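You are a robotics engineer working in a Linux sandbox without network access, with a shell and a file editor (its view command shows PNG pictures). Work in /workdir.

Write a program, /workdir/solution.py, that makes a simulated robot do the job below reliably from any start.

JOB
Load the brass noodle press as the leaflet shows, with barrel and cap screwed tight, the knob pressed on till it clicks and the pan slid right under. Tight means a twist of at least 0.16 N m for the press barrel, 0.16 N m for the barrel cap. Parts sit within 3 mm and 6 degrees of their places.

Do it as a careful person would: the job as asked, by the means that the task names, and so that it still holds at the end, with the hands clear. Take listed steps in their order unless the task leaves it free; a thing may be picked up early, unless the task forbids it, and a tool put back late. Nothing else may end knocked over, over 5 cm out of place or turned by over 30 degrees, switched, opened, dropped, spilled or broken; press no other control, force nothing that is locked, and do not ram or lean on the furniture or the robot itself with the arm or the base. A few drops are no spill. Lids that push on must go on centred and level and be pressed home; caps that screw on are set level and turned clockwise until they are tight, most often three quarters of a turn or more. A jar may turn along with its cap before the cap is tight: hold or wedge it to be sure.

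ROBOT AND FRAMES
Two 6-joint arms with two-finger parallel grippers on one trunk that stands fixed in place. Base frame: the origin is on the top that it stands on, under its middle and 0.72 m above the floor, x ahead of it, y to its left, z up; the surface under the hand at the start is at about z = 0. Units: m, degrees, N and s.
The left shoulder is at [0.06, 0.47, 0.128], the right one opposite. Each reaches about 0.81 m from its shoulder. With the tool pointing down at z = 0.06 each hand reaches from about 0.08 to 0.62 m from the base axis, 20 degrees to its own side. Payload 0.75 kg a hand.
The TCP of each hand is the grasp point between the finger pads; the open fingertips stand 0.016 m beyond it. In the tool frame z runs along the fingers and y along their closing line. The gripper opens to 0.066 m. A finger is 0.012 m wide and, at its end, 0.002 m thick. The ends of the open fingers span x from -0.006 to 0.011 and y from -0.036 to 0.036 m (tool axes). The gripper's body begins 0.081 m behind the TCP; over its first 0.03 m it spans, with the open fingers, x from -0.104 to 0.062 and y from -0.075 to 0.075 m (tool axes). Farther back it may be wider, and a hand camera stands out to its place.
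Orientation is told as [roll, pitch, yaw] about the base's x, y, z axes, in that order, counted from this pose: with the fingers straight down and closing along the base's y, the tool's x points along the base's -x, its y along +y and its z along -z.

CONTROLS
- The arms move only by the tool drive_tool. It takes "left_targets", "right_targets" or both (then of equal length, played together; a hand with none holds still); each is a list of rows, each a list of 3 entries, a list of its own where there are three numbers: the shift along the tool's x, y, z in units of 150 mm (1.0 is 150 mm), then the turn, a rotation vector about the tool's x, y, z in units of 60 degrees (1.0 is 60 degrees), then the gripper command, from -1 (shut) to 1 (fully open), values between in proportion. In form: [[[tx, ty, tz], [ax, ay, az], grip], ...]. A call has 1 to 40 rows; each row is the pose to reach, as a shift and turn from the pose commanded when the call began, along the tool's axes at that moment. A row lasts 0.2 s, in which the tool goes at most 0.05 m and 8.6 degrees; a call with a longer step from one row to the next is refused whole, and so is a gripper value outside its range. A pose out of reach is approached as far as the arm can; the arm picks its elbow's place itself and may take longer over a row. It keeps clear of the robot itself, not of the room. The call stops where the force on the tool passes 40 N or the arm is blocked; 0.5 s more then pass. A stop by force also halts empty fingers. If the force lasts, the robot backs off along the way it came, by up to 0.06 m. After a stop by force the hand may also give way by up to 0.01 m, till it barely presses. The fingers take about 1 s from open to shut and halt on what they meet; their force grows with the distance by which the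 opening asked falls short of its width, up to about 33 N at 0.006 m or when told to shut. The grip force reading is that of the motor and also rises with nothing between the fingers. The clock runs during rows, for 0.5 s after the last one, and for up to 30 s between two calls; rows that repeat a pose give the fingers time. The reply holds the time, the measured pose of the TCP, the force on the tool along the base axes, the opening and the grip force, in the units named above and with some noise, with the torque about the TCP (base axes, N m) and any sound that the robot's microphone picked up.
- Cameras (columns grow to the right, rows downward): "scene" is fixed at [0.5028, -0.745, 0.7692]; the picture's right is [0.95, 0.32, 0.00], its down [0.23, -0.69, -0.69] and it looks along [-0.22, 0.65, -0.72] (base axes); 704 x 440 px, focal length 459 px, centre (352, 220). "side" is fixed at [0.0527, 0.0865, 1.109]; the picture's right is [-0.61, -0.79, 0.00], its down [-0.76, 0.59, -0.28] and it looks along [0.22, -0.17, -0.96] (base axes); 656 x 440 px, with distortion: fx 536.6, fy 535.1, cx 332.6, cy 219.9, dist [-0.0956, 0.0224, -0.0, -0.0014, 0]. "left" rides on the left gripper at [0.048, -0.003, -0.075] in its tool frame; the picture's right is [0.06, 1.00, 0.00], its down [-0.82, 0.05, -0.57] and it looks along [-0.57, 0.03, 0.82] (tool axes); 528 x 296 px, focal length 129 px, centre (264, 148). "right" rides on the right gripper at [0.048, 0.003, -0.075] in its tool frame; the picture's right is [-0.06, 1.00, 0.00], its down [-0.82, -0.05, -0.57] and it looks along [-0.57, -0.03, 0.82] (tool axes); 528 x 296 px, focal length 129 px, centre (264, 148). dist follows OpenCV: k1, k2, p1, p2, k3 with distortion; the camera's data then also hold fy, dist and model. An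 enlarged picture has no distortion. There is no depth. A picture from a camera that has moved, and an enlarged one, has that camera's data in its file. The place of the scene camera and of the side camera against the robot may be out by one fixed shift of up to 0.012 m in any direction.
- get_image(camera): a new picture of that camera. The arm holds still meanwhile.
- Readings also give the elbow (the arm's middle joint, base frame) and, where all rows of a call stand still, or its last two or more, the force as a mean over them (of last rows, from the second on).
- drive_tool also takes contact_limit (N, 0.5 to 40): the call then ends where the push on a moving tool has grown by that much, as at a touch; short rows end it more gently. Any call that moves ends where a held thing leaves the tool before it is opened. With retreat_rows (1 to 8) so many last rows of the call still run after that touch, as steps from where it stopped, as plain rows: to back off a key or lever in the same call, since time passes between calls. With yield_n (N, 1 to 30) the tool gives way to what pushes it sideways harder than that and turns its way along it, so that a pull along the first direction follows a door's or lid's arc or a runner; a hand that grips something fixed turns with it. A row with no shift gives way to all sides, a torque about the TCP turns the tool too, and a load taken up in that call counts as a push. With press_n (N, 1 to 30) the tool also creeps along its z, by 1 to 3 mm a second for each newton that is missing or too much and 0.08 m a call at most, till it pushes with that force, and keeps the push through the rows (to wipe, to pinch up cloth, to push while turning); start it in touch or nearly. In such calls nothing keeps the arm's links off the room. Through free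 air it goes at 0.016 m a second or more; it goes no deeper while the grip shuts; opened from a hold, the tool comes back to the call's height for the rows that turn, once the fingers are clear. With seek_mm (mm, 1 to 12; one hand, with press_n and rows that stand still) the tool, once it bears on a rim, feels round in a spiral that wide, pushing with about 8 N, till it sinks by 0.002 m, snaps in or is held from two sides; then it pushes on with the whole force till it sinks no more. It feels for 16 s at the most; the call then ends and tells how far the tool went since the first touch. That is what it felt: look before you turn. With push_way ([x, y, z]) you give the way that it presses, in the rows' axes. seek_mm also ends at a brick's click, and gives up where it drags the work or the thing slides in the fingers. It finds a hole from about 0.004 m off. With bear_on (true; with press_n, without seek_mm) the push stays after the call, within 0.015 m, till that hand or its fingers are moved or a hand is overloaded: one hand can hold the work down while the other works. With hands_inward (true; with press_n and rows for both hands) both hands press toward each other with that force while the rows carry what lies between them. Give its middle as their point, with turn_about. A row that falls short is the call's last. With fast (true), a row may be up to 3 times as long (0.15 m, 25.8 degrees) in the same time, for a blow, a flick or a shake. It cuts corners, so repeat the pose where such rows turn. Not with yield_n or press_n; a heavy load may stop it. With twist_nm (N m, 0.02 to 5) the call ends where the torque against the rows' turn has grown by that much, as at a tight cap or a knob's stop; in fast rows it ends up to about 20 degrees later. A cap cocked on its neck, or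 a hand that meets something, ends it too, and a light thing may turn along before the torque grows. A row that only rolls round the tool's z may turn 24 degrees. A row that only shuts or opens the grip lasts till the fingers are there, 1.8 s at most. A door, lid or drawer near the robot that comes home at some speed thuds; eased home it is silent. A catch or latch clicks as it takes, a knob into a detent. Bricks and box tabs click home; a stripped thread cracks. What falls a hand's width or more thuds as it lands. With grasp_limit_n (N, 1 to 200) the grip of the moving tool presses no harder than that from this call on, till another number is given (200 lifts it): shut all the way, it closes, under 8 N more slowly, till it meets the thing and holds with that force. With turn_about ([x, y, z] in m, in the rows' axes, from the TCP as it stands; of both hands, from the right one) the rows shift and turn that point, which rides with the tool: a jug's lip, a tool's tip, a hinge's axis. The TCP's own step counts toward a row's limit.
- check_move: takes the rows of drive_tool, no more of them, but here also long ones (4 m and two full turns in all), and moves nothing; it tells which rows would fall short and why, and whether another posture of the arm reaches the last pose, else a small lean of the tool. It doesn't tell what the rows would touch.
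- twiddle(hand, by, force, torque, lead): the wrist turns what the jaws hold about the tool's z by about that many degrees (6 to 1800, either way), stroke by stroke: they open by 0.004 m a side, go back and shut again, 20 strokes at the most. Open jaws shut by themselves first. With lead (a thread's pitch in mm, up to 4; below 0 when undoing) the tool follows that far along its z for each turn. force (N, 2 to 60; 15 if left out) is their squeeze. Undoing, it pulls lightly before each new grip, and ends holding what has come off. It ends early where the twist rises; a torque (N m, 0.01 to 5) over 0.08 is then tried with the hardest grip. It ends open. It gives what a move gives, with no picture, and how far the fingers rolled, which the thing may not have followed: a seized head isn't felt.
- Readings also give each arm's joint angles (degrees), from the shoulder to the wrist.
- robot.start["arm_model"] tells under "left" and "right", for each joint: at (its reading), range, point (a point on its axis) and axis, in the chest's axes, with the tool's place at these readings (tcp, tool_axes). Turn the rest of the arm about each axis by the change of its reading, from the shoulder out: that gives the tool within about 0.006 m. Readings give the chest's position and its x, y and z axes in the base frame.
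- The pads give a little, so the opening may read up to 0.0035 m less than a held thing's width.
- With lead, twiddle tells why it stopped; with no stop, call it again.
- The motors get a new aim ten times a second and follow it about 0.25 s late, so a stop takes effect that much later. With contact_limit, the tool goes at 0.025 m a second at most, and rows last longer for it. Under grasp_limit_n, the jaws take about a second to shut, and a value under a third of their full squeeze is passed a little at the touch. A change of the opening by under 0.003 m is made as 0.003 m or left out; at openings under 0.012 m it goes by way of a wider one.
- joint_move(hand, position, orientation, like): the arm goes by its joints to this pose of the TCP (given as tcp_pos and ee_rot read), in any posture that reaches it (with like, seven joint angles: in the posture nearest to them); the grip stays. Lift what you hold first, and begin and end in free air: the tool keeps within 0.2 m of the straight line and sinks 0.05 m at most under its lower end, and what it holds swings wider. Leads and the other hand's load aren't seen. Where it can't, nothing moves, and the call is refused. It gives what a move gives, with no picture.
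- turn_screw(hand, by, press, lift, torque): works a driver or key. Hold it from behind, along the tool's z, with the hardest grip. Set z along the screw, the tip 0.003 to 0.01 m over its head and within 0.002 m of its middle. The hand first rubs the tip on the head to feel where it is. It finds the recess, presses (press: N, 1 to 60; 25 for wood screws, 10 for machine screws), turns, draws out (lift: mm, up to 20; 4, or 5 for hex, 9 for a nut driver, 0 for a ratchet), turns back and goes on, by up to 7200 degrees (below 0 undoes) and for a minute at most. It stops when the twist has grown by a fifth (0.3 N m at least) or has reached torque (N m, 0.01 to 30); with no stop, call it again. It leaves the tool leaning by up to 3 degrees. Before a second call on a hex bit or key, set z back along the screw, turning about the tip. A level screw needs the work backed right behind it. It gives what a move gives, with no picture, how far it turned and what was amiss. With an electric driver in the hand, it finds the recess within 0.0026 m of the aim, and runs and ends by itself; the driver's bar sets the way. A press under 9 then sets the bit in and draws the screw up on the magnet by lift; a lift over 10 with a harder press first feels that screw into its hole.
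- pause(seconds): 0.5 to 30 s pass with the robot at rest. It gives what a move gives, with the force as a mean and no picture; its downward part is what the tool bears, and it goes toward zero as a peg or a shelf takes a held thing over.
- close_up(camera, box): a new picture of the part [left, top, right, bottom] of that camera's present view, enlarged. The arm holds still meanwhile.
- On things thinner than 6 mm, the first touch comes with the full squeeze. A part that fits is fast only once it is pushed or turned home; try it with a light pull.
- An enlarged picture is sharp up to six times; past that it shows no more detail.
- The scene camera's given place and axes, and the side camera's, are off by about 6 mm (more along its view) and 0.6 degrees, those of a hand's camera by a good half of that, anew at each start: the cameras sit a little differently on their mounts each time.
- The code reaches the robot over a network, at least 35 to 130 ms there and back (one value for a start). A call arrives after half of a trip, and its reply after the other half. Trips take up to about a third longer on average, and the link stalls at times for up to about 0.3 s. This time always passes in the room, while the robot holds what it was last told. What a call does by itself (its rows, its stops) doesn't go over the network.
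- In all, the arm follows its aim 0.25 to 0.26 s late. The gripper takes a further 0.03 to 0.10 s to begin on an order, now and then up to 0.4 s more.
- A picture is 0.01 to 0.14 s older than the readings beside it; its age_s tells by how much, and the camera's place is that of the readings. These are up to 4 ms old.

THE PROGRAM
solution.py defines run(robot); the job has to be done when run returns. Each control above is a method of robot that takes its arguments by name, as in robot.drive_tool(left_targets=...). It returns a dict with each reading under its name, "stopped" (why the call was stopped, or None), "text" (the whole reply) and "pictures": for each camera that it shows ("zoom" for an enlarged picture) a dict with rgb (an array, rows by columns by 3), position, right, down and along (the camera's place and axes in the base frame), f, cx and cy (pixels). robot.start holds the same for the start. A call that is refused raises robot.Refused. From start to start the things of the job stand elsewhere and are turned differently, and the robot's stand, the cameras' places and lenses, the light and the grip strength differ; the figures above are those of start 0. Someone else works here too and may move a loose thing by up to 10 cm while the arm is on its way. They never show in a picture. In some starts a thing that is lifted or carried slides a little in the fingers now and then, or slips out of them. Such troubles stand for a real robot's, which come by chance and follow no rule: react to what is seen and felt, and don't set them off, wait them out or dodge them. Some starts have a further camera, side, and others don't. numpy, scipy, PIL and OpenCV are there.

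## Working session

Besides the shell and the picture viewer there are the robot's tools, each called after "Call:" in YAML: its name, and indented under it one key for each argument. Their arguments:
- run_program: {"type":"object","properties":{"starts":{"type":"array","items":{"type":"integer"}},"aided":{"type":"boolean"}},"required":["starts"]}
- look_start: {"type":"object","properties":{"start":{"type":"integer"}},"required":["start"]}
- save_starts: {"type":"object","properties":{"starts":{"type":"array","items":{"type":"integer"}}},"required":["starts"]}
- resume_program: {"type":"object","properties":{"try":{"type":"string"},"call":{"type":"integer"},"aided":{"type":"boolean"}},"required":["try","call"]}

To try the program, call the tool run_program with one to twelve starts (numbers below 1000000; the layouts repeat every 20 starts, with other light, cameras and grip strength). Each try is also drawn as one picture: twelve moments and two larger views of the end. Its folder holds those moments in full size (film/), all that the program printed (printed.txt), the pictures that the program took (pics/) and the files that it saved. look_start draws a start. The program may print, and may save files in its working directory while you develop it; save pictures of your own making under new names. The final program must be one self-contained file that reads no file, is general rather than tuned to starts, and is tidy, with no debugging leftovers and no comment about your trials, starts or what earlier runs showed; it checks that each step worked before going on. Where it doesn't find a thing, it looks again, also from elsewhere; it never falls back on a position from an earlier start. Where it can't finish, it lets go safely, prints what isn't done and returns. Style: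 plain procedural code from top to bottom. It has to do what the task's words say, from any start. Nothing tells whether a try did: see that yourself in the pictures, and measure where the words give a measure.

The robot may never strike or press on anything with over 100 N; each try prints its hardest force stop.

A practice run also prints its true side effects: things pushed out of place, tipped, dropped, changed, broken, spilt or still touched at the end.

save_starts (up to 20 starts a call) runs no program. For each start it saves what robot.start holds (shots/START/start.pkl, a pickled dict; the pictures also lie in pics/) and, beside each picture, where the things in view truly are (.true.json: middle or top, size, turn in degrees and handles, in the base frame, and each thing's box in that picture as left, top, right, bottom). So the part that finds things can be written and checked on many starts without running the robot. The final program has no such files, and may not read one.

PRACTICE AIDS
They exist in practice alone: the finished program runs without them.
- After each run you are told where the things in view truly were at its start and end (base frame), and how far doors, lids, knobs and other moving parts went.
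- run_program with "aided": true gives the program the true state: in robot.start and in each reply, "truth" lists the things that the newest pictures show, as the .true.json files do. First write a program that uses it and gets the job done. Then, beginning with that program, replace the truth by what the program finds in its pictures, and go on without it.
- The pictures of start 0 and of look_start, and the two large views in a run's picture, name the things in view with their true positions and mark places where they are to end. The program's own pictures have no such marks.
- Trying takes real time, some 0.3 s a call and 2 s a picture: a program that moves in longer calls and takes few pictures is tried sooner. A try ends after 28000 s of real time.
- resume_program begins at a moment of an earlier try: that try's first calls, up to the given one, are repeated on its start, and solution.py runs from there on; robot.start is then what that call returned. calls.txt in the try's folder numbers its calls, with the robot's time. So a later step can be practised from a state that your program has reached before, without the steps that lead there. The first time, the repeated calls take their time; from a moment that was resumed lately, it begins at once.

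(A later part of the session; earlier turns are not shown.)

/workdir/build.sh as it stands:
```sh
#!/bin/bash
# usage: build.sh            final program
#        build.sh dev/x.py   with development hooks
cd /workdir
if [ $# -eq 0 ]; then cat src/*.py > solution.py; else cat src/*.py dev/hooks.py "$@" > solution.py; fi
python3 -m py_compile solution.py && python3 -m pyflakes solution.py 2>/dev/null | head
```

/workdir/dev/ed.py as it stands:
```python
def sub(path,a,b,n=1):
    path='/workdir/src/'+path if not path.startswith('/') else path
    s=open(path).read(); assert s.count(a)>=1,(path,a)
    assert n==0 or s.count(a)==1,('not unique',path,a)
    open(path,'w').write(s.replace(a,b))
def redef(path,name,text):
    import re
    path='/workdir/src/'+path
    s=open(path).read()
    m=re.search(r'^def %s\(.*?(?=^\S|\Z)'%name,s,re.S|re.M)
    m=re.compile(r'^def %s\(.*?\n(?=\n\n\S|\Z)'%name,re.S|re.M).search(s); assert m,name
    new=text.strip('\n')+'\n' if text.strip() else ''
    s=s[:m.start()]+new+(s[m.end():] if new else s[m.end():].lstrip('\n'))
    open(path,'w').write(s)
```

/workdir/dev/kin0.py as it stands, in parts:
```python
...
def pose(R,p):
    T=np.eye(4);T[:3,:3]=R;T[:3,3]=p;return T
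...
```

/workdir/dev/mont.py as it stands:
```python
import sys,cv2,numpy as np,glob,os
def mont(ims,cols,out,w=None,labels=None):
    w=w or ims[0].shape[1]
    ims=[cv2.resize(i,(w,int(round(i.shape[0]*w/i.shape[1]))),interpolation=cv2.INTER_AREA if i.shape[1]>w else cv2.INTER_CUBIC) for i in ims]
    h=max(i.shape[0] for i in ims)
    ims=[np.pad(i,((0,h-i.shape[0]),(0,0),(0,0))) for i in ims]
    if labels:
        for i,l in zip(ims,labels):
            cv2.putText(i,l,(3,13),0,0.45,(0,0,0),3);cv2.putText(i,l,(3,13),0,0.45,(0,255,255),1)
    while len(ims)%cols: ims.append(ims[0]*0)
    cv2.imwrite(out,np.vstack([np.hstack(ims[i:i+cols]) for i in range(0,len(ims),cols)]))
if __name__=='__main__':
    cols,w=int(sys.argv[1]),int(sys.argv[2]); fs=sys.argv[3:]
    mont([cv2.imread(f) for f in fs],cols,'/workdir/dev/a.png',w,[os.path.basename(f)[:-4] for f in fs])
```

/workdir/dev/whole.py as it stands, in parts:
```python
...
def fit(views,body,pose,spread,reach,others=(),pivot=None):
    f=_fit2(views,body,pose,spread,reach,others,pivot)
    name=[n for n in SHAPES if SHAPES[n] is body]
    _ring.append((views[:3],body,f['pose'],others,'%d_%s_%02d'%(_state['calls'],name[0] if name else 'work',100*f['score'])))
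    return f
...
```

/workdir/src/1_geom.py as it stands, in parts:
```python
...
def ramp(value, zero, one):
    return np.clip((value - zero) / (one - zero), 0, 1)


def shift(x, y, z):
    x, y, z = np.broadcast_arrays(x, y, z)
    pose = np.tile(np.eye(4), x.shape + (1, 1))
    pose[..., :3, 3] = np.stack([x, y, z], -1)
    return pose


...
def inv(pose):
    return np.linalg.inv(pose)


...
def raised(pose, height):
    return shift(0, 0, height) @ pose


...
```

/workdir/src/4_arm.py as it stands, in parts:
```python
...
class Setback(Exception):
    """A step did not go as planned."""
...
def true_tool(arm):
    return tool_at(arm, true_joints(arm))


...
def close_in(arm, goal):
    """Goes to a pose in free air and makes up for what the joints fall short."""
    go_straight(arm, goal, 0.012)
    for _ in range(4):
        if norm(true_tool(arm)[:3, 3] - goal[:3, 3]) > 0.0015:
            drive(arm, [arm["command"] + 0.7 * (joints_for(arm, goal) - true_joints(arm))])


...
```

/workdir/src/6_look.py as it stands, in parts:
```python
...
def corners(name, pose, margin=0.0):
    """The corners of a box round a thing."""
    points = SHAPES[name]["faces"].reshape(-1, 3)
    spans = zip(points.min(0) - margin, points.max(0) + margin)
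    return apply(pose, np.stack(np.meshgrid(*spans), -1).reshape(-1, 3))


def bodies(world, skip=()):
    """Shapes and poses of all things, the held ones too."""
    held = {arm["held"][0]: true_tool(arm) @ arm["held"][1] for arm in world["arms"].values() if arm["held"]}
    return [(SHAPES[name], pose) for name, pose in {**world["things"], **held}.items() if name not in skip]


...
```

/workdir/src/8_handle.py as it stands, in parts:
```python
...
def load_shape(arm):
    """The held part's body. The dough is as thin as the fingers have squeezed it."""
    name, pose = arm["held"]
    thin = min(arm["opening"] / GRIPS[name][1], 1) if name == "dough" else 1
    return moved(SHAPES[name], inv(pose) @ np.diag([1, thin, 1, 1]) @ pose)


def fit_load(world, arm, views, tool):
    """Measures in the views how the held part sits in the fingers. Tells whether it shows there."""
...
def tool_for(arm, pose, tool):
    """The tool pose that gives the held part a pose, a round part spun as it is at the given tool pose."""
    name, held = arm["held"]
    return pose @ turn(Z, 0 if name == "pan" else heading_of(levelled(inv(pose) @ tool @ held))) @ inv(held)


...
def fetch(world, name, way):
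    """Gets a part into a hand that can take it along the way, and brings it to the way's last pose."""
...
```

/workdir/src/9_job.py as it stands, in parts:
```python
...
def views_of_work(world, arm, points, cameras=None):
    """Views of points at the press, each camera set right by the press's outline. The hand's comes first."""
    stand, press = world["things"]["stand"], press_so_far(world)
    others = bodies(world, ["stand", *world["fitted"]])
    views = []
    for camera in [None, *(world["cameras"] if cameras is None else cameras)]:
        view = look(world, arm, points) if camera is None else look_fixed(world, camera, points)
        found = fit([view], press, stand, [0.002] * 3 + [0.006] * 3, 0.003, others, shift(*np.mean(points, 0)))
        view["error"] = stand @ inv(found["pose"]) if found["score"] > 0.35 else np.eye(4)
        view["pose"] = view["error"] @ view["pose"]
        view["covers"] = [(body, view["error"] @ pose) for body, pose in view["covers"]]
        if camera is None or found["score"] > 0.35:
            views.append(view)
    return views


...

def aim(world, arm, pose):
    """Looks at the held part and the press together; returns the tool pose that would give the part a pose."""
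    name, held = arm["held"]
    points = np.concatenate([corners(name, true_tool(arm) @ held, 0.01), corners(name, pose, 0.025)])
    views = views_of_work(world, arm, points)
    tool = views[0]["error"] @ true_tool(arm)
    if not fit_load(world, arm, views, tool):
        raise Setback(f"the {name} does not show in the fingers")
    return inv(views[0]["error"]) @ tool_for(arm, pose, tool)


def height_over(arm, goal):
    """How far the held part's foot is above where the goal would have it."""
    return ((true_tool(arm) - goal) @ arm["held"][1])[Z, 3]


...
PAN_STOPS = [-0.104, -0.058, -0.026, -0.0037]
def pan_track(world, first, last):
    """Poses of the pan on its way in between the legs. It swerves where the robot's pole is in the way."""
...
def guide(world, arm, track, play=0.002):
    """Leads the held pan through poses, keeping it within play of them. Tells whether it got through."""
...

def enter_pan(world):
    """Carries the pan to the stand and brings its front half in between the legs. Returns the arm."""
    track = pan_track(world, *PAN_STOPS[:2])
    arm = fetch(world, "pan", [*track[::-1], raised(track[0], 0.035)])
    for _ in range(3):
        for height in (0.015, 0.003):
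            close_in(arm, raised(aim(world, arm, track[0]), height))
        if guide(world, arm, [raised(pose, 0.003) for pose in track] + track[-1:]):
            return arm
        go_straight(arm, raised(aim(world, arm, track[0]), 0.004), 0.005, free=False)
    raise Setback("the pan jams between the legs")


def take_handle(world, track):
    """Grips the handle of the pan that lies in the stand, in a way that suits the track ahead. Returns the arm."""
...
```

```bash
cd /workdir && ls runs | tail -3 && grep -v "fit work\|creep" runs/034*/log.txt | cut -c1-190 | head -170
```

```text
032_start2
033_start2
034_start42
[32 44s] checkpoint bearings
[52 62s] SURVEY {'leaflet': ([542.0, -6.0, 134.0], 29), 'colander': ([617.0, 433.0, 63.0], 0), 'barrel': ([322.0, 173.0, 24.0], 95), 'cap': ([214.0, -152.0, 8.0], 0), 'die cup': ([158.0, 13.
[52 62s] checkpoint survey
[52 62s] ===== die cup cpu 20
[52 62s] PLAN die cup right 13 7.499999999999999 None 1.0s
[54 84s]  fit die cup 0.62 n98 moved [-0.25  1.92 -5.42] [-0.01 -0.01  2.06] sd [0.13 0.35 1.01 0.43 0.42 4.66]
[56 85s]  fit die cup 0.76 n100 moved [-0.87 -2.08  5.08] [-0.14 -0.13  1.22] sd [0.08 0.14 0.28 0.32 0.38 2.72]
[63 91s]  fit die cup 0.79 n100 moved [-0.03 -0.34  0.19] [-0.02 -0.21 -2.75] sd [0.08 0.14 0.25 0.31 0.35 2.57]
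[68 94s]  fit die cup 0.76 n101 moved [0.08 0.11 0.14] [ 0.11 -0.26 -0.43] sd [0.07 0.13 0.21 0.29 0.33 2.5 ]
[72 98s] GRASP die cup right opening 36.9 est [-170.93   15.04    8.21] truth ([0.159, 0.016, 0.009], 0, -82.0) tilt 7
[101 119s]  fit die cup 0.81 n74 moved [-0.17  0.87 -0.07] [0.51 0.3  0.06] sd [0.09 0.09 0.13 0.38 0.32 1.51]
[101 119s]  fit die cup 0.76 n75 moved [ 0.72 -0.08 -1.23] [-0.15  0.8   0.01] sd [0.09 0.09 0.13 0.38 0.33 1.5 ]
[101 119s] INSPECT die cup [-0.18  0.87 -0.07] 0.6 truth ([0.33, 0.001, 0.099], 0, -92.0)
[101 119s] DONE die cup truth ([0.33, 0.001, 0.099], 0, -92.0)
[101 119s] checkpoint die cup
[101 119s] ===== dough cpu 25
[101 119s] PLAN dough left 12 0.0 (array([0.14, 0.06, 0.  ]), np.float64(0.0)) 4.9s
[104 133s]  fit dough 0.93 n87 moved [ 0.52  0.58 -0.71] [ 0.06 -0.18  0.23] sd [0.22 0.16 1.18 0.33 0.34 5.63]
[106 134s]  fit dough 0.00 n193 moved [0.38 0.26 0.32] [ 0.   -0.   -0.62] sd [0.59 0.41 1.39 0.46 0.46 7.96]
[106 134s] PRINT Trying again: the dough is not where it was.
[107 136s]   push [0. 0. 0.] read [-0.6, 0.9, -2.4] None
[111 140s]   push [0. 0. 0.] read [-3.1, -0.7, -2.8] None
[134 162s] SURVEY {'dough': ([391.0, 267.0, 22.0], 0)} stand [327.71  -4.13]
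[134 162s] PLAN dough left 14 14.999999999999998 None 0.7s
[136 167s]  fit dough 0.94 n109 moved [ 0.84 -0.7  -1.73] [0.07 0.02 2.5 ] sd [0.37 0.24 0.95 0.31 0.34 5.81]
[138 168s]  fit dough 0.94 n202 moved [-0.39 -0.25  0.55] [ 0.23  0.22 -2.34] sd [0.12 0.08 0.24 0.17 0.2  3.34]
[142 171s]  fit dough 0.93 n205 moved [-0.22  0.35  0.21] [0.1  0.25 0.12] sd [0.12 0.08 0.2  0.16 0.19 3.3 ]
[148 175s]  fit dough 0.93 n228 moved [-0.2  -0.05  0.77] [ 0.05  0.04 -0.7 ] sd [0.1  0.06 0.13 0.16 0.17 3.35]
[152 181s] GRASP dough left opening 26.0 est [ 60.82 270.59  22.18] truth ([0.389, 0.27, 0.023], 0, 115.0) tilt 15
[182 202s]  fit dough 0.93 n177 moved [0.16 1.7  0.5 ] [ 0.87  0.78 -0.21] sd [0.27 0.29 0.41 0.49 0.45 1.62]
[182 202s]  fit dough 0.93 n177 moved [ 0.32  0.21 -1.54] [ 0.24 -0.64 -0.15] sd [0.27 0.29 0.41 0.5  0.46 1.64]
[182 202s] INSPECT dough [0.11 1.67 0.53] 1.2 truth ([0.331, 0.001, 0.116], 0, 90.0)
[182 202s] DONE dough truth ([0.331, 0.001, 0.116], 0, 90.0)
[182 202s] checkpoint dough
[182 202s] ===== barrel cpu 38
[182 202s] PLAN barrel left 19 52.5 None 0.5s
[184 209s]  fit barrel 0.83 n114 moved [-0.82  0.38  2.18] [-0.5   0.13 -0.27] sd [0.19 0.37 0.54 0.3  0.45 0.41]
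[186 213s]  fit barrel 0.83 n126 moved [ 0.84  2.54 -0.59] [-0.23  0.04  0.14] sd [0.1  0.14 0.28 0.38 0.45 0.22]
[191 216s]  fit barrel 0.85 n125 moved [ 0.05 -0.02  0.06] [-0.2   0.04 -0.  ] sd [0.1  0.13 0.24 0.37 0.45 0.22]
[199 222s]  fit barrel 0.84 n127 moved [ 0.03 -0.07  0.22] [-0.25  0.05  0.02] sd [0.1  0.12 0.15 0.37 0.45 0.24]
[205 227s] GRASP barrel left opening 45.2 est [ -7.54 179.84  25.47] truth ([0.321, 0.177, 0.026], 95, 79.0) tilt 42
[252 262s]  fit barrel 0.64 n253 moved [-0.29 -0.    0.56] [-0.12 -0.06 -0.04] sd [0.1  0.09 0.11 0.14 0.15 1.45]
[252 262s]  fit barrel 0.63 n254 moved [ 0.64 -0.55 -0.04] [-0.58 -1.05  0.15] sd [0.1  0.09 0.11 0.15 0.15 1.45]
[252 262s] INSPECT barrel [-0.29 -0.    0.56] 0.1 truth ([0.33, 0.0, 0.136], 0, 60.0)
[285 304s]   stroke 315 deg, twist max 0.12 last [0.1  0.06 0.08 0.08 0.07]
[313 330s]   stroke 315 deg, twist max 0.11 last [0.09 0.08 0.07 0.06 0.04]
[341 356s]   stroke 315 deg, twist max 0.09 last [0.07 0.06 0.09 0.08 0.07]
[361 374s]   stroke 138 deg, twist max 0.46 last [0.32 0.39 0.38 0.38 0.46]
[365 377s]  fit barrel 0.51 n225 moved [-0.82 -0.04  0.73] [-0.32  0.65  0.08] sd [0.13 0.1  0.21 0.18 0.17 1.5 ]
[365 377s]  fit barrel 0.53 n226 moved [-0.53 -0.14 -5.4 ] [-0.33  0.69 -0.03] sd [0.13 0.1  0.21 0.18 0.17 1.52]
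[365 377s] INSPECT barrel [-0.82 -0.14  1.16] 0.8 truth ([0.33, 0.0, 0.13], 0, 60.0)
[365 377s] DONE barrel truth ([0.33, 0.0, 0.13], 0, 60.0)
[365 377s] checkpoint barrel
[365 377s] ===== piston cpu 47
[365 377s] PLAN piston right 15 22.5 None 0.6s
[367 381s]  fit piston 0.80 n143 moved [  2.23   9.22 -11.95] [ 0.19 -0.01 -1.11] sd [0.3  0.99 1.75 0.38 0.26 7.12]
[369 382s]  fit piston 0.64 n252 moved [-0.5  -4.15  5.49] [-0.22  0.17  0.36] sd [0.15 0.31 0.65 0.25 0.17 4.94]
[373 385s]  fit piston 0.62 n253 moved [-0.02  0.13  0.79] [ 0.03 -0.06  0.12] sd [0.15 0.33 0.64 0.27 0.17 5.04]
[381 391s]  fit piston 0.51 n276 moved [-0.02 -0.66  1.09] [ 0.26 -0.16  0.8 ] sd [0.18 0.42 0.55 0.3  0.16 5.79]
[385 395s] GRASP piston right opening 8.6 est [-196.59 -191.19   39.79] truth ([0.131, -0.195, 0.044], 1, 1.0) tilt 20
[422 423s]  fit piston 0.74 n327 moved [0.67 0.07 1.04] [ 0.19  0.09 -0.1 ] sd [0.14 0.12 0.28 0.23 0.22 1.65]
[422 423s]  fit piston 0.76 n322 moved [ 0.51 -0.36 -0.25] [0.06 0.51 0.04] sd [0.15 0.12 0.28 0.23 0.22 1.66]
[422 423s] INSPECT piston [0.74 0.04 0.97] 0.2 truth ([0.331, 0.0, 0.182], 0, -13.0)
[422 423s] DONE piston truth ([0.331, 0.0, 0.182], 0, -13.0)
[422 423s] checkpoint piston
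[422 423s] ===== cap cpu 51
[422 423s] PLAN cap right 15 22.5 None 0.9s
[424 427s]  fit cap 0.93 n135 moved [ 0.07 -0.04  0.01] [-0.07  0.04  1.26] sd [0.35 0.26 0.71 0.4  0.39 3.85]
[426 430s]  fit cap 0.87 n137 moved [-1.17 -0.89  0.86] [-0.03 -0.09 -0.65] sd [0.06 0.14 0.19 0.23 0.27 1.82]
[430 433s]  fit cap 0.88 n139 moved [-0.    0.21  0.55] [ 0.04 -0.02  0.25] sd [0.05 0.13 0.16 0.21 0.25 1.71]
[435 436s]  fit cap 0.84 n141 moved [ 0.08  0.04 -0.12] [ 0.07  0.03 -0.7 ] sd [0.05 0.13 0.13 0.17 0.21 1.65]
[440 441s] GRASP cap right opening 53.6 est [-113.65 -150.01    9.56] truth ([0.216, -0.149, 0.009], 0, -159.0) tilt 22
[489 475s]  fit cap 0.77 n189 moved [0.04 0.14 0.99] [-0.46  0.31  0.46] sd [0.08 0.08 0.12 0.3  0.27 1.34]
[489 475s]  fit cap 0.75 n191 moved [0.59 0.62 0.08] [ 0.17 -0.45  0.19] sd [0.09 0.08 0.12 0.31 0.27 1.34]
[489 475s] INSPECT cap [0.03 0.14 0.99] 0.6 truth ([0.33, 0.0, 0.175], 0, 167.0)
[520 507s]   stroke 315 deg, twist max 0.12 last [0.08 0.09 0.09 0.07 0.08]
[548 534s]   stroke 315 deg, twist max 0.11 last [0.07 0.11 0.08 0.08 0.08]
[575 560s]   stroke 315 deg, twist max 0.10 last [0.06 0.1  0.08 0.06 0.07]
[595 577s]   stroke 147 deg, twist max 0.66 last [0.32 0.35 0.36 0.4  0.66]
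[599 579s]  fit cap 0.74 n181 moved [0.04 0.05 0.69] [-0.7   0.21  0.24] sd [0.09 0.08 0.14 0.34 0.28 1.36]
[599 579s]  fit cap 0.74 n182 moved [-0.01 -0.08 -6.29] [-0.22 -0.08  0.14] sd [0.09 0.08 0.14 0.35 0.28 1.35]
[599 579s] INSPECT cap [0.04 0.05 0.69] 0.7 truth ([0.33, 0.0, 0.169], 0, 167.0)
[599 579s] DONE cap truth ([0.33, 0.0, 0.169], 0, 167.0)
[599 579s] checkpoint cap
[599 579s] ===== knob cpu 61
[599 579s] PLAN knob right 15 22.5 None 0.8s
[601 584s]  fit knob 0.90 n127 moved [ 2.44  0.77 -4.97] [ 0.01  0.03 -1.13] sd [0.48 0.18 0.82 0.44 0.42 4.72]
[603 586s]  fit knob 0.95 n230 moved [-0.95 -0.15  2.61] [0.04 0.16 0.29] sd [0.13 0.06 0.19 0.34 0.28 2.39]
[606 587s]  fit knob 0.95 n240 moved [0.05 0.04 0.54] [0.04 0.1  0.01] sd [0.12 0.06 0.16 0.31 0.26 2.26]
[612 592s]  fit knob 0.80 n249 moved [-0.19  0.15  0.81] [ 0.   -0.21 -0.27] sd [0.12 0.05 0.15 0.26 0.24 2.28]
[617 596s] GRASP knob right opening 40.0 est [   5.46 -192.99   13.93] truth ([0.334, -0.193, 0.016], 0, 24.0) tilt 22
[650 626s]   push [  0   0 -14] read [-0.6, 0.6, 8.0] None
[654 628s]   push [  0   0 -18] read [3.4, 7.4, 15.3] None
[658 630s]   push [  0   0 -22] read [2.8, 4.3, 17.2] None
[662 631s]   <drive_tool> right joints allow a turn about the tool's z of: [170.0, -170.0] | heard: snap stopped=None
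[662 631s]   push [  0   0 -26] read [7.4, 12.5, 23.2] snap
[663 633s]   push [0. 0. 0.] read [1.4, 2.3, 0.7] None
[666 637s]   push [0. 0. 0.] read [2.0, -0.7, 0.1] None
[673 645s]  fit knob 0.68 n332 moved [ 1.   -0.48  0.19] [-0.61 -0.49  0.41] sd [0.1  0.09 0.13 0.45 0.43 1.57]
[673 645s]  fit knob 0.68 n331 moved [ 1.13  1.63 -0.26] [-1.3   2.12  0.6 ] sd [0.11 0.09 0.13 0.44 0.43 1.57]
[673 645s] INSPECT knob [ 1.02 -0.48  0.21] 0.8 truth ([0.33, 0.0, 0.23], 0, 69.0)
[673 645s] DONE knob truth ([0.33, 0.0, 0.23], 0, 69.0)
[673 645s] checkpoint knob
[673 645s] ===== pan cpu 68
[673 645s] PLAN pan right 15 22.5 None 0.2s
[675 652s]  fit pan 0.79 n155 moved [ 1.69 -0.38 -2.32] [ 0.36  0.28 -0.21] sd [0.17 0.19 0.58 0.36 0.38 0.22]
[677 653s]  fit pan 0.80 n123 moved [-0.14 -2.38 -0.93] [ 0.24 -0.17  0.18] sd [0.08 0.17 0.21 0.31 0.28 0.16]
[682 657s]  fit pan 0.80 n132 moved [ 0.03 -0.22  0.32] [ 0.2  -0.25  0.13] sd [0.07 0.15 0.17 0.3  0.29 0.16]
[689 662s]  fit pan 0.73 n110 moved [ 0.2  -0.29  0.3 ] [ 0.06 -0.34  0.2 ] sd [0.09 0.24 0.15 0.34 0.34 0.21]
[694 666s] GRASP pan right opening 13.3 est [  85.34 -345.17   17.09] truth ([0.414, -0.344, 0.02], 0, 7.0) tilt 1
[720 693s]   push [0. 0. 0.] read [-0.4, 3.0, -1.4] None
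[746 709s]   push [0. 0. 0.] read [0.3, 0.7, -1.4] None
[773 725s]   push [0. 0. 0.] read [-0.1, 1.1, -1.3] None
[777 727s] PRINT Trying again: the pan jams between the legs.
[778 728s]   push [0. 0. 0.] read [-3.1, 0.0, -2.8] None
[782 734s]   push [0. 0. 0.] read [-0.5, -5.8, -3.0] None
[806 750s]   push [0. 0. 0.] read [1.1, 2.9, -2.9] None
[835 768s]   push [0. 0. 0.] read [-0.4, 1.7, -2.5] None
[865 786s]   push [0. 0. 0.] read [1.3, 2.9, -2.2] None
[869 787s] PRINT Trying again: the pan jams between the legs.
[870 789s]   push [0. 0. 0.] read [0.4, -0.1, 0.9] None
[874 794s]   push [0. 0. 0.] read [-1.9, -2.7, -2.0] None
[898 810s]   push [0. 0. 0.] read [1.4, 5.3, -1.7] None
[945 843s]  fit pan 0.64 n96 moved [ 0.63 -0.54 -1.31] [-0.04 -0.28 -0.75] sd [0.19 0.18 0.49 0.37 0.37 0.23]
[952 848s]  fit pan 0.74 n132 moved [-0.37 -0.15 -0.6 ] [-0.05  0.02  0.08] sd [0.2  0.15 0.39 0.35 0.39 0.22]
[958 852s]  fit pan 0.62 n138 moved [0.2  0.25 0.9 ] [-0.06 -0.27  0.45] sd [0.15 0.1  0.23 0.29 0.31 0.16]
[962 856s] GRASP pan right opening 13.5 est [-51.26  -1.99  32.78] truth ([0.279, 0.0, 0.034], 0, -90.0) tilt 16
[985 870s]  fit pan 0.59 n104 moved [0.23 0.87 0.06] [-0.01  0.01 -0.69] sd [0.2  0.37 0.33 0.17 0.16 0.31]
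[985 870s]  fit pan 0.75 n104 moved [ 0.14  1.76 -0.28] [ 0.01 -0.05  0.09] sd [0.18 0.36 0.31 0.17 0.16 0.31]
[985 870s] INSPECT pan [0.98 2.13 0.58] 0.2 truth ([0.302, 0.002, 0.034], 0, -90.0)
[985 870s] PRINT Trying again: the pan lies 2.4 mm off its place.
[986 873s]   push [0. 0. 0.] read [-2.7, -0.2, -2.6] None
[990 878s]   push [0. 0. 0.] read [-0.7, -3.9, -1.1] None
[995 884s]  fit pan 0.66 n66 moved [-0.01 -0.46  0.45] [ 0.03 -0.18  1.02] sd [0.25 0.39 0.97 0.42 0.4  0.36]
[1000 887s]  fit pan 0.77 n73 moved [-0.17 -0.54  0.08] [ 0.01 -0.06 -0.26] sd [0.17 0.33 0.75 0.42 0.35 0.29]
[1006 891s]  fit pan 0.74 n88 moved [-0.55  0.14 -0.5 ] [0.04 0.09 0.1 ] sd [0.15 0.24 0.46 0.4  0.32 0.23]
[1012 896s] GRASP pan right opening 13.5 est [-27.56   0.75  34.47] truth ([0.301, 0.001, 0.034], 0, -89.0) tilt 15
[1029 906s]  fit pan 0.73 n101 moved [ 0.72 -0.33 -0.  ] [-0.01 -0.05 -0.6 ] sd [0.2  0.39 0.32 0.17 0.16 0.34]
[1029 906s]  fit pan 0.69 n101 moved [0.24 1.09 0.06] [ 0.   -0.04 -0.76] sd [0.21 0.4  0.33 0.17 0.16 0.34]
[1029 906s] INSPECT pan [ 0.72 -0.32 -0.  ] 0.0 truth ([0.302, 0.001, 0.034], 0, -90.0)
[1029 906s] DONE pan truth ([0.302, 0.001, 0.034], 0, -90.0)
[1029 906s] checkpoint pan
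[1029 906s] PRINT The press is loaded.
[1030 914s] END cpu 96
```

```bash
cd /workdir && awk '/===== pan/,0' runs/034*/log.txt | cut -c1-170 | sed -n 8,75p; ls runs/034*/ov*
```

```text
[689 662s]  fit pan 0.73 n110 moved [ 0.2  -0.29  0.3 ] [ 0.06 -0.34  0.2 ] sd [0.09 0.24 0.15 0.34 0.34 0.21]
[693 665s]   creep [-0.21  0.51  8.35] -> [-0.21 -0.03 -0.86] rot [-1.18  0.57 -1.12] in 4 elbow 114
[694 666s] GRASP pan right opening 13.3 est [  85.34 -345.17   17.09] truth ([0.414, -0.344, 0.02], 0, 7.0) tilt 1
[696 668s]  fit work 0.80 n108 moved [-0.29  1.13  1.91] [-0.09 -0.32 -0.52] sd [0.2  0.26 0.36 0.44 0.43 0.25]
[699 680s]  fit work 0.00 n0 moved [0. 0. 0.] [ 0.  0. -0.] sd [2.   2.   2.   0.34 0.34 0.34]
[700 680s]  fit work 0.71 n144 moved [-0.23  0.09  0.16] [-0.03 -0.05  0.01] sd [0.6  0.61 1.02 0.15 0.15 0.15]
[701 680s]  fit work 0.68 n47 moved [ 0.25 -0.17 -0.08] [-0.01 -0.    0.08] sd [0.77 0.4  1.67 0.19 0.31 0.21]
[701 680s]  fit work 0.49 n196 moved [ 0.07  0.06 -0.1 ] [-0.17 -0.04 -0.34] sd [0.16 0.17 0.25 0.18 0.26 0.18]
[701 680s]  fit work 0.57 n192 moved [ 0.63 -0.22  1.8 ] [ 0.01  2.21 -1.04] sd [0.15 0.2  0.27 0.24 0.29 0.21]
[703 682s]  fit work 0.00 n0 moved [0. 0. 0.] [ 0.  0. -0.] sd [2.   2.   2.   0.34 0.34 0.34]
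[704 682s]  fit work 0.70 n146 moved [-0.32  0.21  0.24] [-0.01 -0.07 -0.  ] sd [0.62 0.61 1.05 0.14 0.15 0.14]
[705 682s]  fit work 0.67 n66 moved [ 0.03 -0.11 -0.13] [ 0.03 -0.02  0.04] sd [0.67 0.34 1.5  0.17 0.26 0.18]
[705 682s]  fit work 0.65 n194 moved [ 0.1  -0.45 -1.39] [ 0.02 -1.15 -0.56] sd [0.15 0.17 0.25 0.23 0.26 0.19]
[707 683s]  fit work 0.00 n0 moved [0. 0. 0.] [ 0.  0. -0.] sd [2.   2.   2.   0.34 0.34 0.34]
[708 683s]  fit work 0.69 n141 moved [-0.43  0.39  0.38] [ 0.08 -0.07  0.  ] sd [0.64 0.61 1.07 0.15 0.15 0.15]
[709 683s]  fit work 0.70 n69 moved [-0.02 -0.11 -0.19] [ 0.05 -0.04  0.04] sd [0.64 0.32 1.46 0.16 0.25 0.17]
[709 683s]  fit work 0.65 n193 moved [-0.23 -0.49 -0.35] [ 0.21 -0.32  0.16] sd [0.16 0.18 0.27 0.23 0.28 0.2 ]
[720 693s]   push [0. 0. 0.] read [-0.4, 3.0, -1.4] None
[721 693s]  fit work 0.00 n0 moved [0. 0. 0.] [ 0.  0. -0.] sd [2.   2.   2.   0.34 0.34 0.34]
[722 693s]  fit work 0.70 n144 moved [-0.48  0.34  0.46] [-0.03 -0.06 -0.02] sd [0.64 0.62 1.07 0.15 0.15 0.16]
[723 693s]  fit work 0.68 n49 moved [ 0.09 -0.08  0.01] [ 0.02 -0.    0.03] sd [0.76 0.37 1.61 0.19 0.32 0.21]
[723 693s]  fit work 0.64 n192 moved [-0.19  0.13 -0.06] [ 0.18 -0.32  0.39] sd [0.16 0.19 0.27 0.23 0.28 0.2 ]
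[725 695s]  fit work 0.31 n8 moved [-0.28 -0.52 -0.42] [-0.02  0.01 -0.  ] sd [0.8  1.27 1.69 0.34 0.34 0.33]
[726 695s]  fit work 0.69 n147 moved [-0.41  0.29  0.35] [-0.04 -0.07 -0.02] sd [0.65 0.62 1.08 0.15 0.15 0.15]
[727 695s]  fit work 0.66 n66 moved [-0.03 -0.12 -0.12] [ 0.04 -0.03  0.05] sd [0.67 0.34 1.5  0.17 0.26 0.18]
[727 695s]  fit work 0.64 n191 moved [-0.22  0.36  0.15] [ 0.31  0.14 -0.02] sd [0.17 0.18 0.27 0.22 0.28 0.19]
[729 696s]  fit work 0.00 n0 moved [0. 0. 0.] [ 0.  0. -0.] sd [2.   2.   2.   0.34 0.34 0.34]
[730 696s]  fit work 0.69 n143 moved [-0.32  0.23  0.25] [-0.01 -0.06 -0.01] sd [0.64 0.63 1.08 0.15 0.15 0.15]
[731 696s]  fit work 0.72 n59 moved [ 0.01 -0.12 -0.15] [ 0.03 -0.01  0.04] sd [0.67 0.34 1.51 0.17 0.26 0.18]
[731 696s]  fit work 0.58 n192 moved [ 0.22 -0.51  0.23] [-0.12  0.19  0.12] sd [0.16 0.18 0.27 0.22 0.28 0.2 ]
[731 696s]  fit work 0.58 n191 moved [0.5  0.11 1.63] [-0.21  2.5  -1.06] sd [0.16 0.18 0.25 0.23 0.26 0.2 ]
[733 698s]  fit work 0.31 n8 moved [-0.4  -0.74 -0.6 ] [-0.03  0.02 -0.  ] sd [0.84 1.27 1.7  0.34 0.34 0.33]
[734 698s]  fit work 0.72 n139 moved [-0.43  0.36  0.36] [ 0.04 -0.08 -0.01] sd [0.65 0.62 1.08 0.15 0.15 0.15]
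[735 698s]  fit work 0.68 n68 moved [ 0.02 -0.11 -0.22] [ 0.07 -0.01  0.04] sd [0.65 0.32 1.47 0.16 0.26 0.17]
[735 698s]  fit work 0.59 n194 moved [ 0.04  0.34 -0.08] [ 0.08  0.01 -0.09] sd [0.16 0.18 0.27 0.22 0.28 0.2 ]
[735 698s]  fit work 0.57 n192 moved [1.02 0.77 0.76] [-0.06  1.51 -0.92] sd [0.16 0.18 0.26 0.23 0.28 0.2 ]
[746 709s]   push [0. 0. 0.] read [0.3, 0.7, -1.4] None
[747 709s]  fit work 0.00 n0 moved [0. 0. 0.] [ 0.  0. -0.] sd [2.   2.   2.   0.34 0.34 0.34]
[748 709s]  fit work 0.71 n143 moved [-0.45  0.32  0.41] [-0.02 -0.07 -0.02] sd [0.64 0.62 1.07 0.15 0.15 0.16]
[749 709s]  fit work 0.68 n49 moved [ 0.15 -0.1   0.01] [ 0.02 -0.01  0.04] sd [0.77 0.36 1.61 0.18 0.33 0.2 ]
[749 709s]  fit work 0.55 n193 moved [ 0.28 -0.29  0.  ] [-0.31  0.24  0.26] sd [0.15 0.18 0.26 0.21 0.27 0.19]
[749 709s]  fit work 0.62 n194 moved [ 1.23 -0.08  0.91] [-0.02  0.56 -0.47] sd [0.17 0.18 0.25 0.22 0.27 0.19]
[751 711s]  fit work 0.00 n0 moved [0. 0. 0.] [ 0.  0. -0.] sd [2.   2.   2.   0.34 0.34 0.34]
[752 711s]  fit work 0.70 n143 moved [-0.34  0.28  0.26] [-0.   -0.07 -0.02] sd [0.65 0.62 1.08 0.15 0.15 0.15]
[753 711s]  fit work 0.68 n67 moved [ 0.01 -0.15 -0.16] [ 0.03 -0.04  0.06] sd [0.65 0.33 1.47 0.17 0.26 0.17]
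[753 711s]  fit work 0.59 n190 moved [-0.77 -0.28 -0.41] [ 0.16 -0.38  0.35] sd [0.16 0.19 0.28 0.23 0.29 0.2 ]
[753 711s]  fit work 0.59 n189 moved [-0.36  0.38  0.55] [-0.13  1.36 -0.8 ] sd [0.16 0.17 0.27 0.24 0.28 0.19]
[756 713s]  fit work 0.00 n0 moved [0. 0. 0.] [ 0.  0. -0.] sd [2.   2.   2.   0.34 0.34 0.34]
[757 713s]  fit work 0.69 n143 moved [-0.33  0.24  0.27] [-0.01 -0.06 -0.02] sd [0.64 0.62 1.07 0.15 0.15 0.15]
[758 713s]  fit work 0.71 n60 moved [-0.01 -0.1  -0.11] [0.04 0.   0.03] sd [0.67 0.34 1.51 0.17 0.27 0.18]
[758 713s]  fit work 0.60 n191 moved [-0.34 -0.01 -0.41] [-0.07 -0.08 -0.04] sd [0.16 0.18 0.26 0.22 0.27 0.2 ]
[758 713s]  fit work 0.59 n190 moved [-0.33  0.53  0.83] [-0.25  2.1  -1.08] sd [0.16 0.17 0.25 0.23 0.25 0.19]
[760 715s]  fit work 0.00 n0 moved [0. 0. 0.] [ 0.  0. -0.] sd [2.   2.   2.   0.34 0.34 0.34]
[761 715s]  fit work 0.70 n141 moved [-0.41  0.36  0.35] [ 0.04 -0.07 -0.01] sd [0.65 0.62 1.08 0.15 0.15 0.15]
[762 715s]  fit work 0.69 n68 moved [ 0.02 -0.1  -0.15] [ 0.06 -0.03  0.04] sd [0.65 0.32 1.46 0.16 0.26 0.17]
[762 715s]  fit work 0.61 n191 moved [-0.11 -0.08 -1.24] [-0.03  0.   -0.02] sd [0.16 0.18 0.27 0.22 0.28 0.2 ]
[773 725s]   push [0. 0. 0.] read [-0.1, 1.1, -1.3] None
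[774 725s]  fit work 0.00 n0 moved [0. 0. 0.] [ 0.  0. -0.] sd [2.   2.   2.   0.34 0.34 0.34]
[775 725s]  fit work 0.69 n144 moved [-0.47  0.33  0.44] [-0.02 -0.06 -0.02] sd [0.64 0.62 1.07 0.15 0.15 0.16]
[776 725s]  fit work 0.71 n47 moved [ 0.16 -0.09  0.02] [ 0.02 -0.01  0.04] sd [0.77 0.36 1.61 0.18 0.33 0.2 ]
[776 725s]  fit work 0.60 n191 moved [-0.13 -0.1   0.61] [ 0.11 -0.26  0.24] sd [0.16 0.19 0.26 0.22 0.27 0.2 ]
[776 725s]  fit work 0.60 n189 moved [0.95 0.63 1.94] [ 0.06  1.89 -1.03] sd [0.16 0.16 0.24 0.22 0.26 0.19]
[777 727s] PRINT Trying again: the pan jams between the legs.
[778 728s]   push [0. 0. 0.] read [-3.1, 0.0, -2.8] None
[782 734s]   push [0. 0. 0.] read [-0.5, -5.8, -3.0] None
[786 738s]  fit work 0.00 n0 moved [0. 0. 0.] [ 0.  0. -0.] sd [2.   2.   2.   0.34 0.34 0.34]
[787 738s]  fit work 0.71 n145 moved [-0.4   0.23  0.36] [-0.01 -0.06  0.01] sd [0.6  0.61 1.02 0.15 0.15 0.15]
[788 738s]  fit work 0.70 n49 moved [ 0.13 -0.09  0.05] [ 0.02 -0.01  0.04] sd [0.75 0.38 1.6  0.18 0.32 0.2 ]
runs/034_start42/ov_001_96_work_74.jpg
runs/034_start42/ov_002_96_work_74.jpg
runs/034_start42/ov_003_96_work_74.jpg
runs/034_start42/ov_004_101_die_cup_80.jpg
runs/034_start42/ov_005_101_die_cup_80.jpg
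runs/034_start42/ov_006_101_die_cup_80.jpg
runs/034_start42/ov_007_101_die_cup_76.jpg
runs/034_start42/ov_008_101_die_cup_76.jpg
runs/034_start42/ov_009_101_die_cup_76.jpg
runs/034_start42/ov_010_104_dough_92.jpg
runs/034_start42/ov_011_106_dough_00.jpg
runs/034_start42/ov_012_758_work_59.jpg
runs/034_start42/ov_013_758_work_59.jpg
runs/034_start42/ov_014_758_work_59.jpg
runs/034_start42/ov_015_762_work_61.jpg
runs/034_start42/ov_016_762_work_61.jpg
runs/034_start42/ov_017_762_work_61.jpg
runs/034_start42/ov_018_775_work_69.jpg
runs/034_start42/ov_019_776_work_59.jpg
runs/034_start42/ov_020_776_work_59.jpg
runs/034_start42/ov_021_776_work_59.jpg
runs/034_start42/ov_022_776_work_60.jpg
runs/034_start42/ov_023_776_work_60.jpg
runs/034_start42/ov_024_776_work_60.jpg
runs/034_start42/ov_025_846_work_60.jpg
runs/034_start42/ov_026_846_work_60.jpg
runs/034_start42/ov_027_846_work_60.jpg
runs/034_start42/ov_028_854_work_69.jpg
runs/034_start42/ov_029_854_work_69.jpg
runs/034_start42/ov_030_854_work_69.jpg
runs/034_start42/ov_031_867_work_69.jpg
runs/034_start42/ov_032_868_work_65.jpg
runs/034_start42/ov_033_868_work_65.jpg
runs/034_start42/ov_034_868_work_65.jpg
runs/034_start42/ov_035_975_work_59.jpg
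runs/034_start42/ov_036_975_work_59.jpg
runs/034_start42/ov_037_975_work_59.jpg
runs/034_start42/ov_038_975_work_66.jpg
runs/034_start42/ov_039_975_work_66.jpg
runs/034_start42/ov_040_975_work_66.jpg
runs/034_start42/ov_041_983_work_68.jpg
runs/034_start42/ov_042_985_pan_58.jpg
runs/034_start42/ov_043_985_pan_58.jpg
runs/034_start42/ov_044_985_pan_58.jpg
runs/034_start42/ov_045_985_pan_74.jpg
runs/034_start42/ov_046_985_pan_74.jpg
runs/034_start42/ov_047_985_pan_74.jpg
```

```bash
cd /workdir && python3 dev/mont.py 3 620 runs/034*/ov_01[5-7]* runs/034*/ov_019* runs/034*/ov_02[0-4]*
```

```text
(no output)
```

View /workdir/dev/a.png

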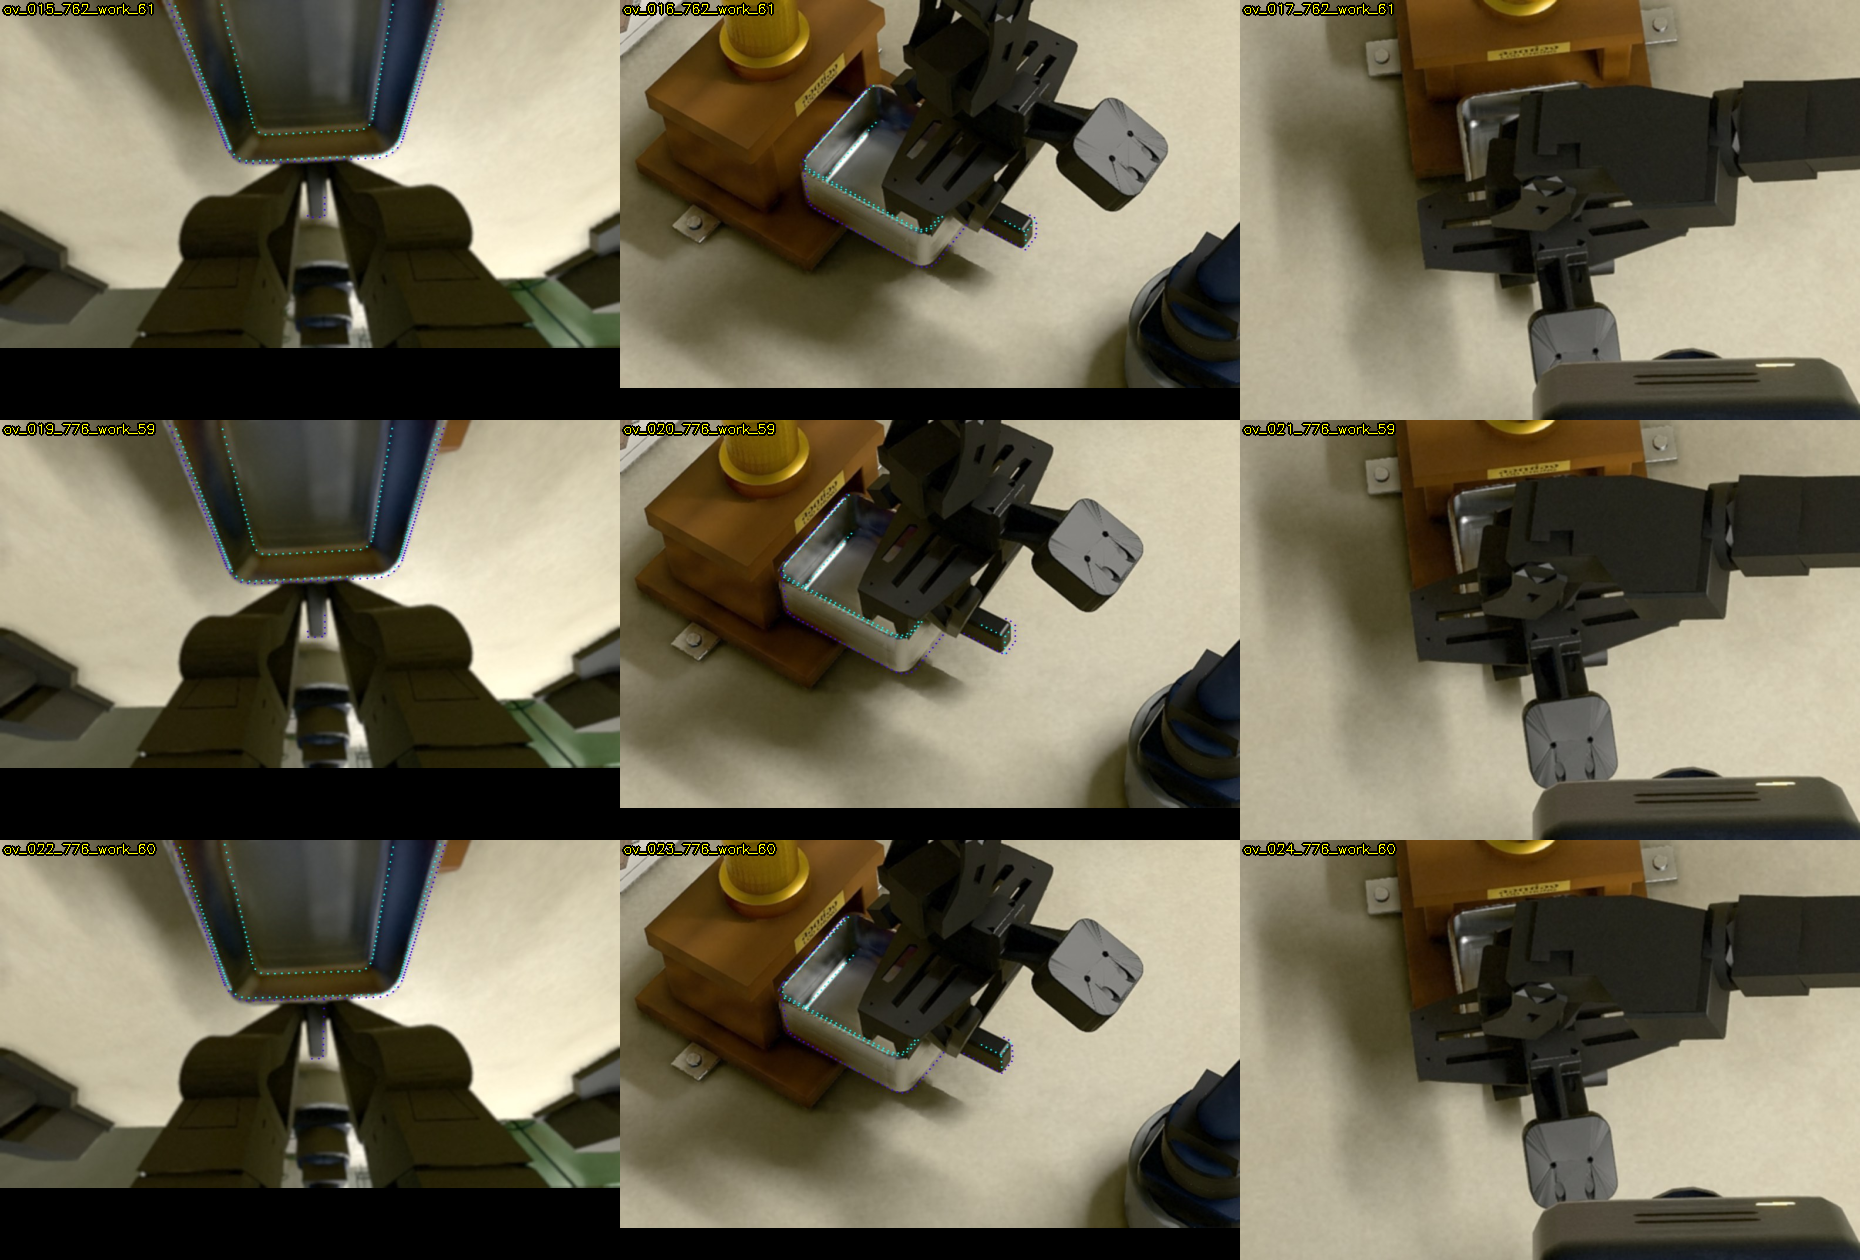

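```bash
cd /workdir/dev && python3 - <<'EOF'
from ed import *
sub('9_job.py','''        view["error"] = stand @ inv(found["pose"]) if found["score"] > 0.35 else np.eye(4)
''','''        view["sure"] = found["score"] > 0.35 and found["count"] > 25
        view["error"] = stand @ inv(found["pose"]) if view["sure"] else np.eye(4)
''')
sub('9_job.py','''        if camera is None or found["score"] > 0.35:
''','''        if camera is None or view["sure"]:
''')
redef('9_job.py','aim','''
def aim(world, arm, pose):
    """Looks at the held part and the press together; returns the tool pose that would give the part a pose."""
    name, held = arm["held"]
    points = np.concatenate([corners(name, true_tool(arm) @ held, 0.01), corners(name, pose, 0.025)])
    own, *fixed = views_of_work(world, arm, points)
    error = own["error"]
    if not fit_load(world, arm, [own, *fixed] if own["sure"] else [own], error @ true_tool(arm)):
        raise Setback(f"the {name} does not show in the fingers")
    if fixed and not own["sure"]:
        told = true_tool(arm) @ arm["held"][1]
        found = fit(fixed, load_shape(arm), told, [0.004, 0.004, 0.002] + [0.01] * 3, 0.005, bodies(world, [name]))
        error = found["pose"] @ inv(told) if found["score"] > 0.35 else error
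    return inv(error) @ tool_for(arm, pose, error @ true_tool(arm))
''')
redef('9_job.py','enter_pan','''
def enter_pan(world):
    """Carries the pan to the stand and brings its front half in between the legs. Returns the arm."""
    track = pan_track(world, *PAN_STOPS[:2])
    arm = fetch(world, "pan", [*track[::-1], raised(track[0], 0.035)])
    close_in(arm, raised(aim(world, arm, track[0]), 0.015))
    for side in (0, -0.004, 0.004):
        trial = [pose @ shift(0, side * ramp(k, len(track) - 1, 3), 0.003) for k, pose in enumerate(track)]
        close_in(arm, aim(world, arm, trial[0]))
        if guide(world, arm, trial + track[-1:]):
            return arm
    close_in(arm, raised(aim(world, arm, track[0]), 0.004))
    raise Setback("the pan jams between the legs")
''')
EOF
cd /workdir && ./build.sh dev/dbg.py dev/whole.py
```

```text
(no output)
```

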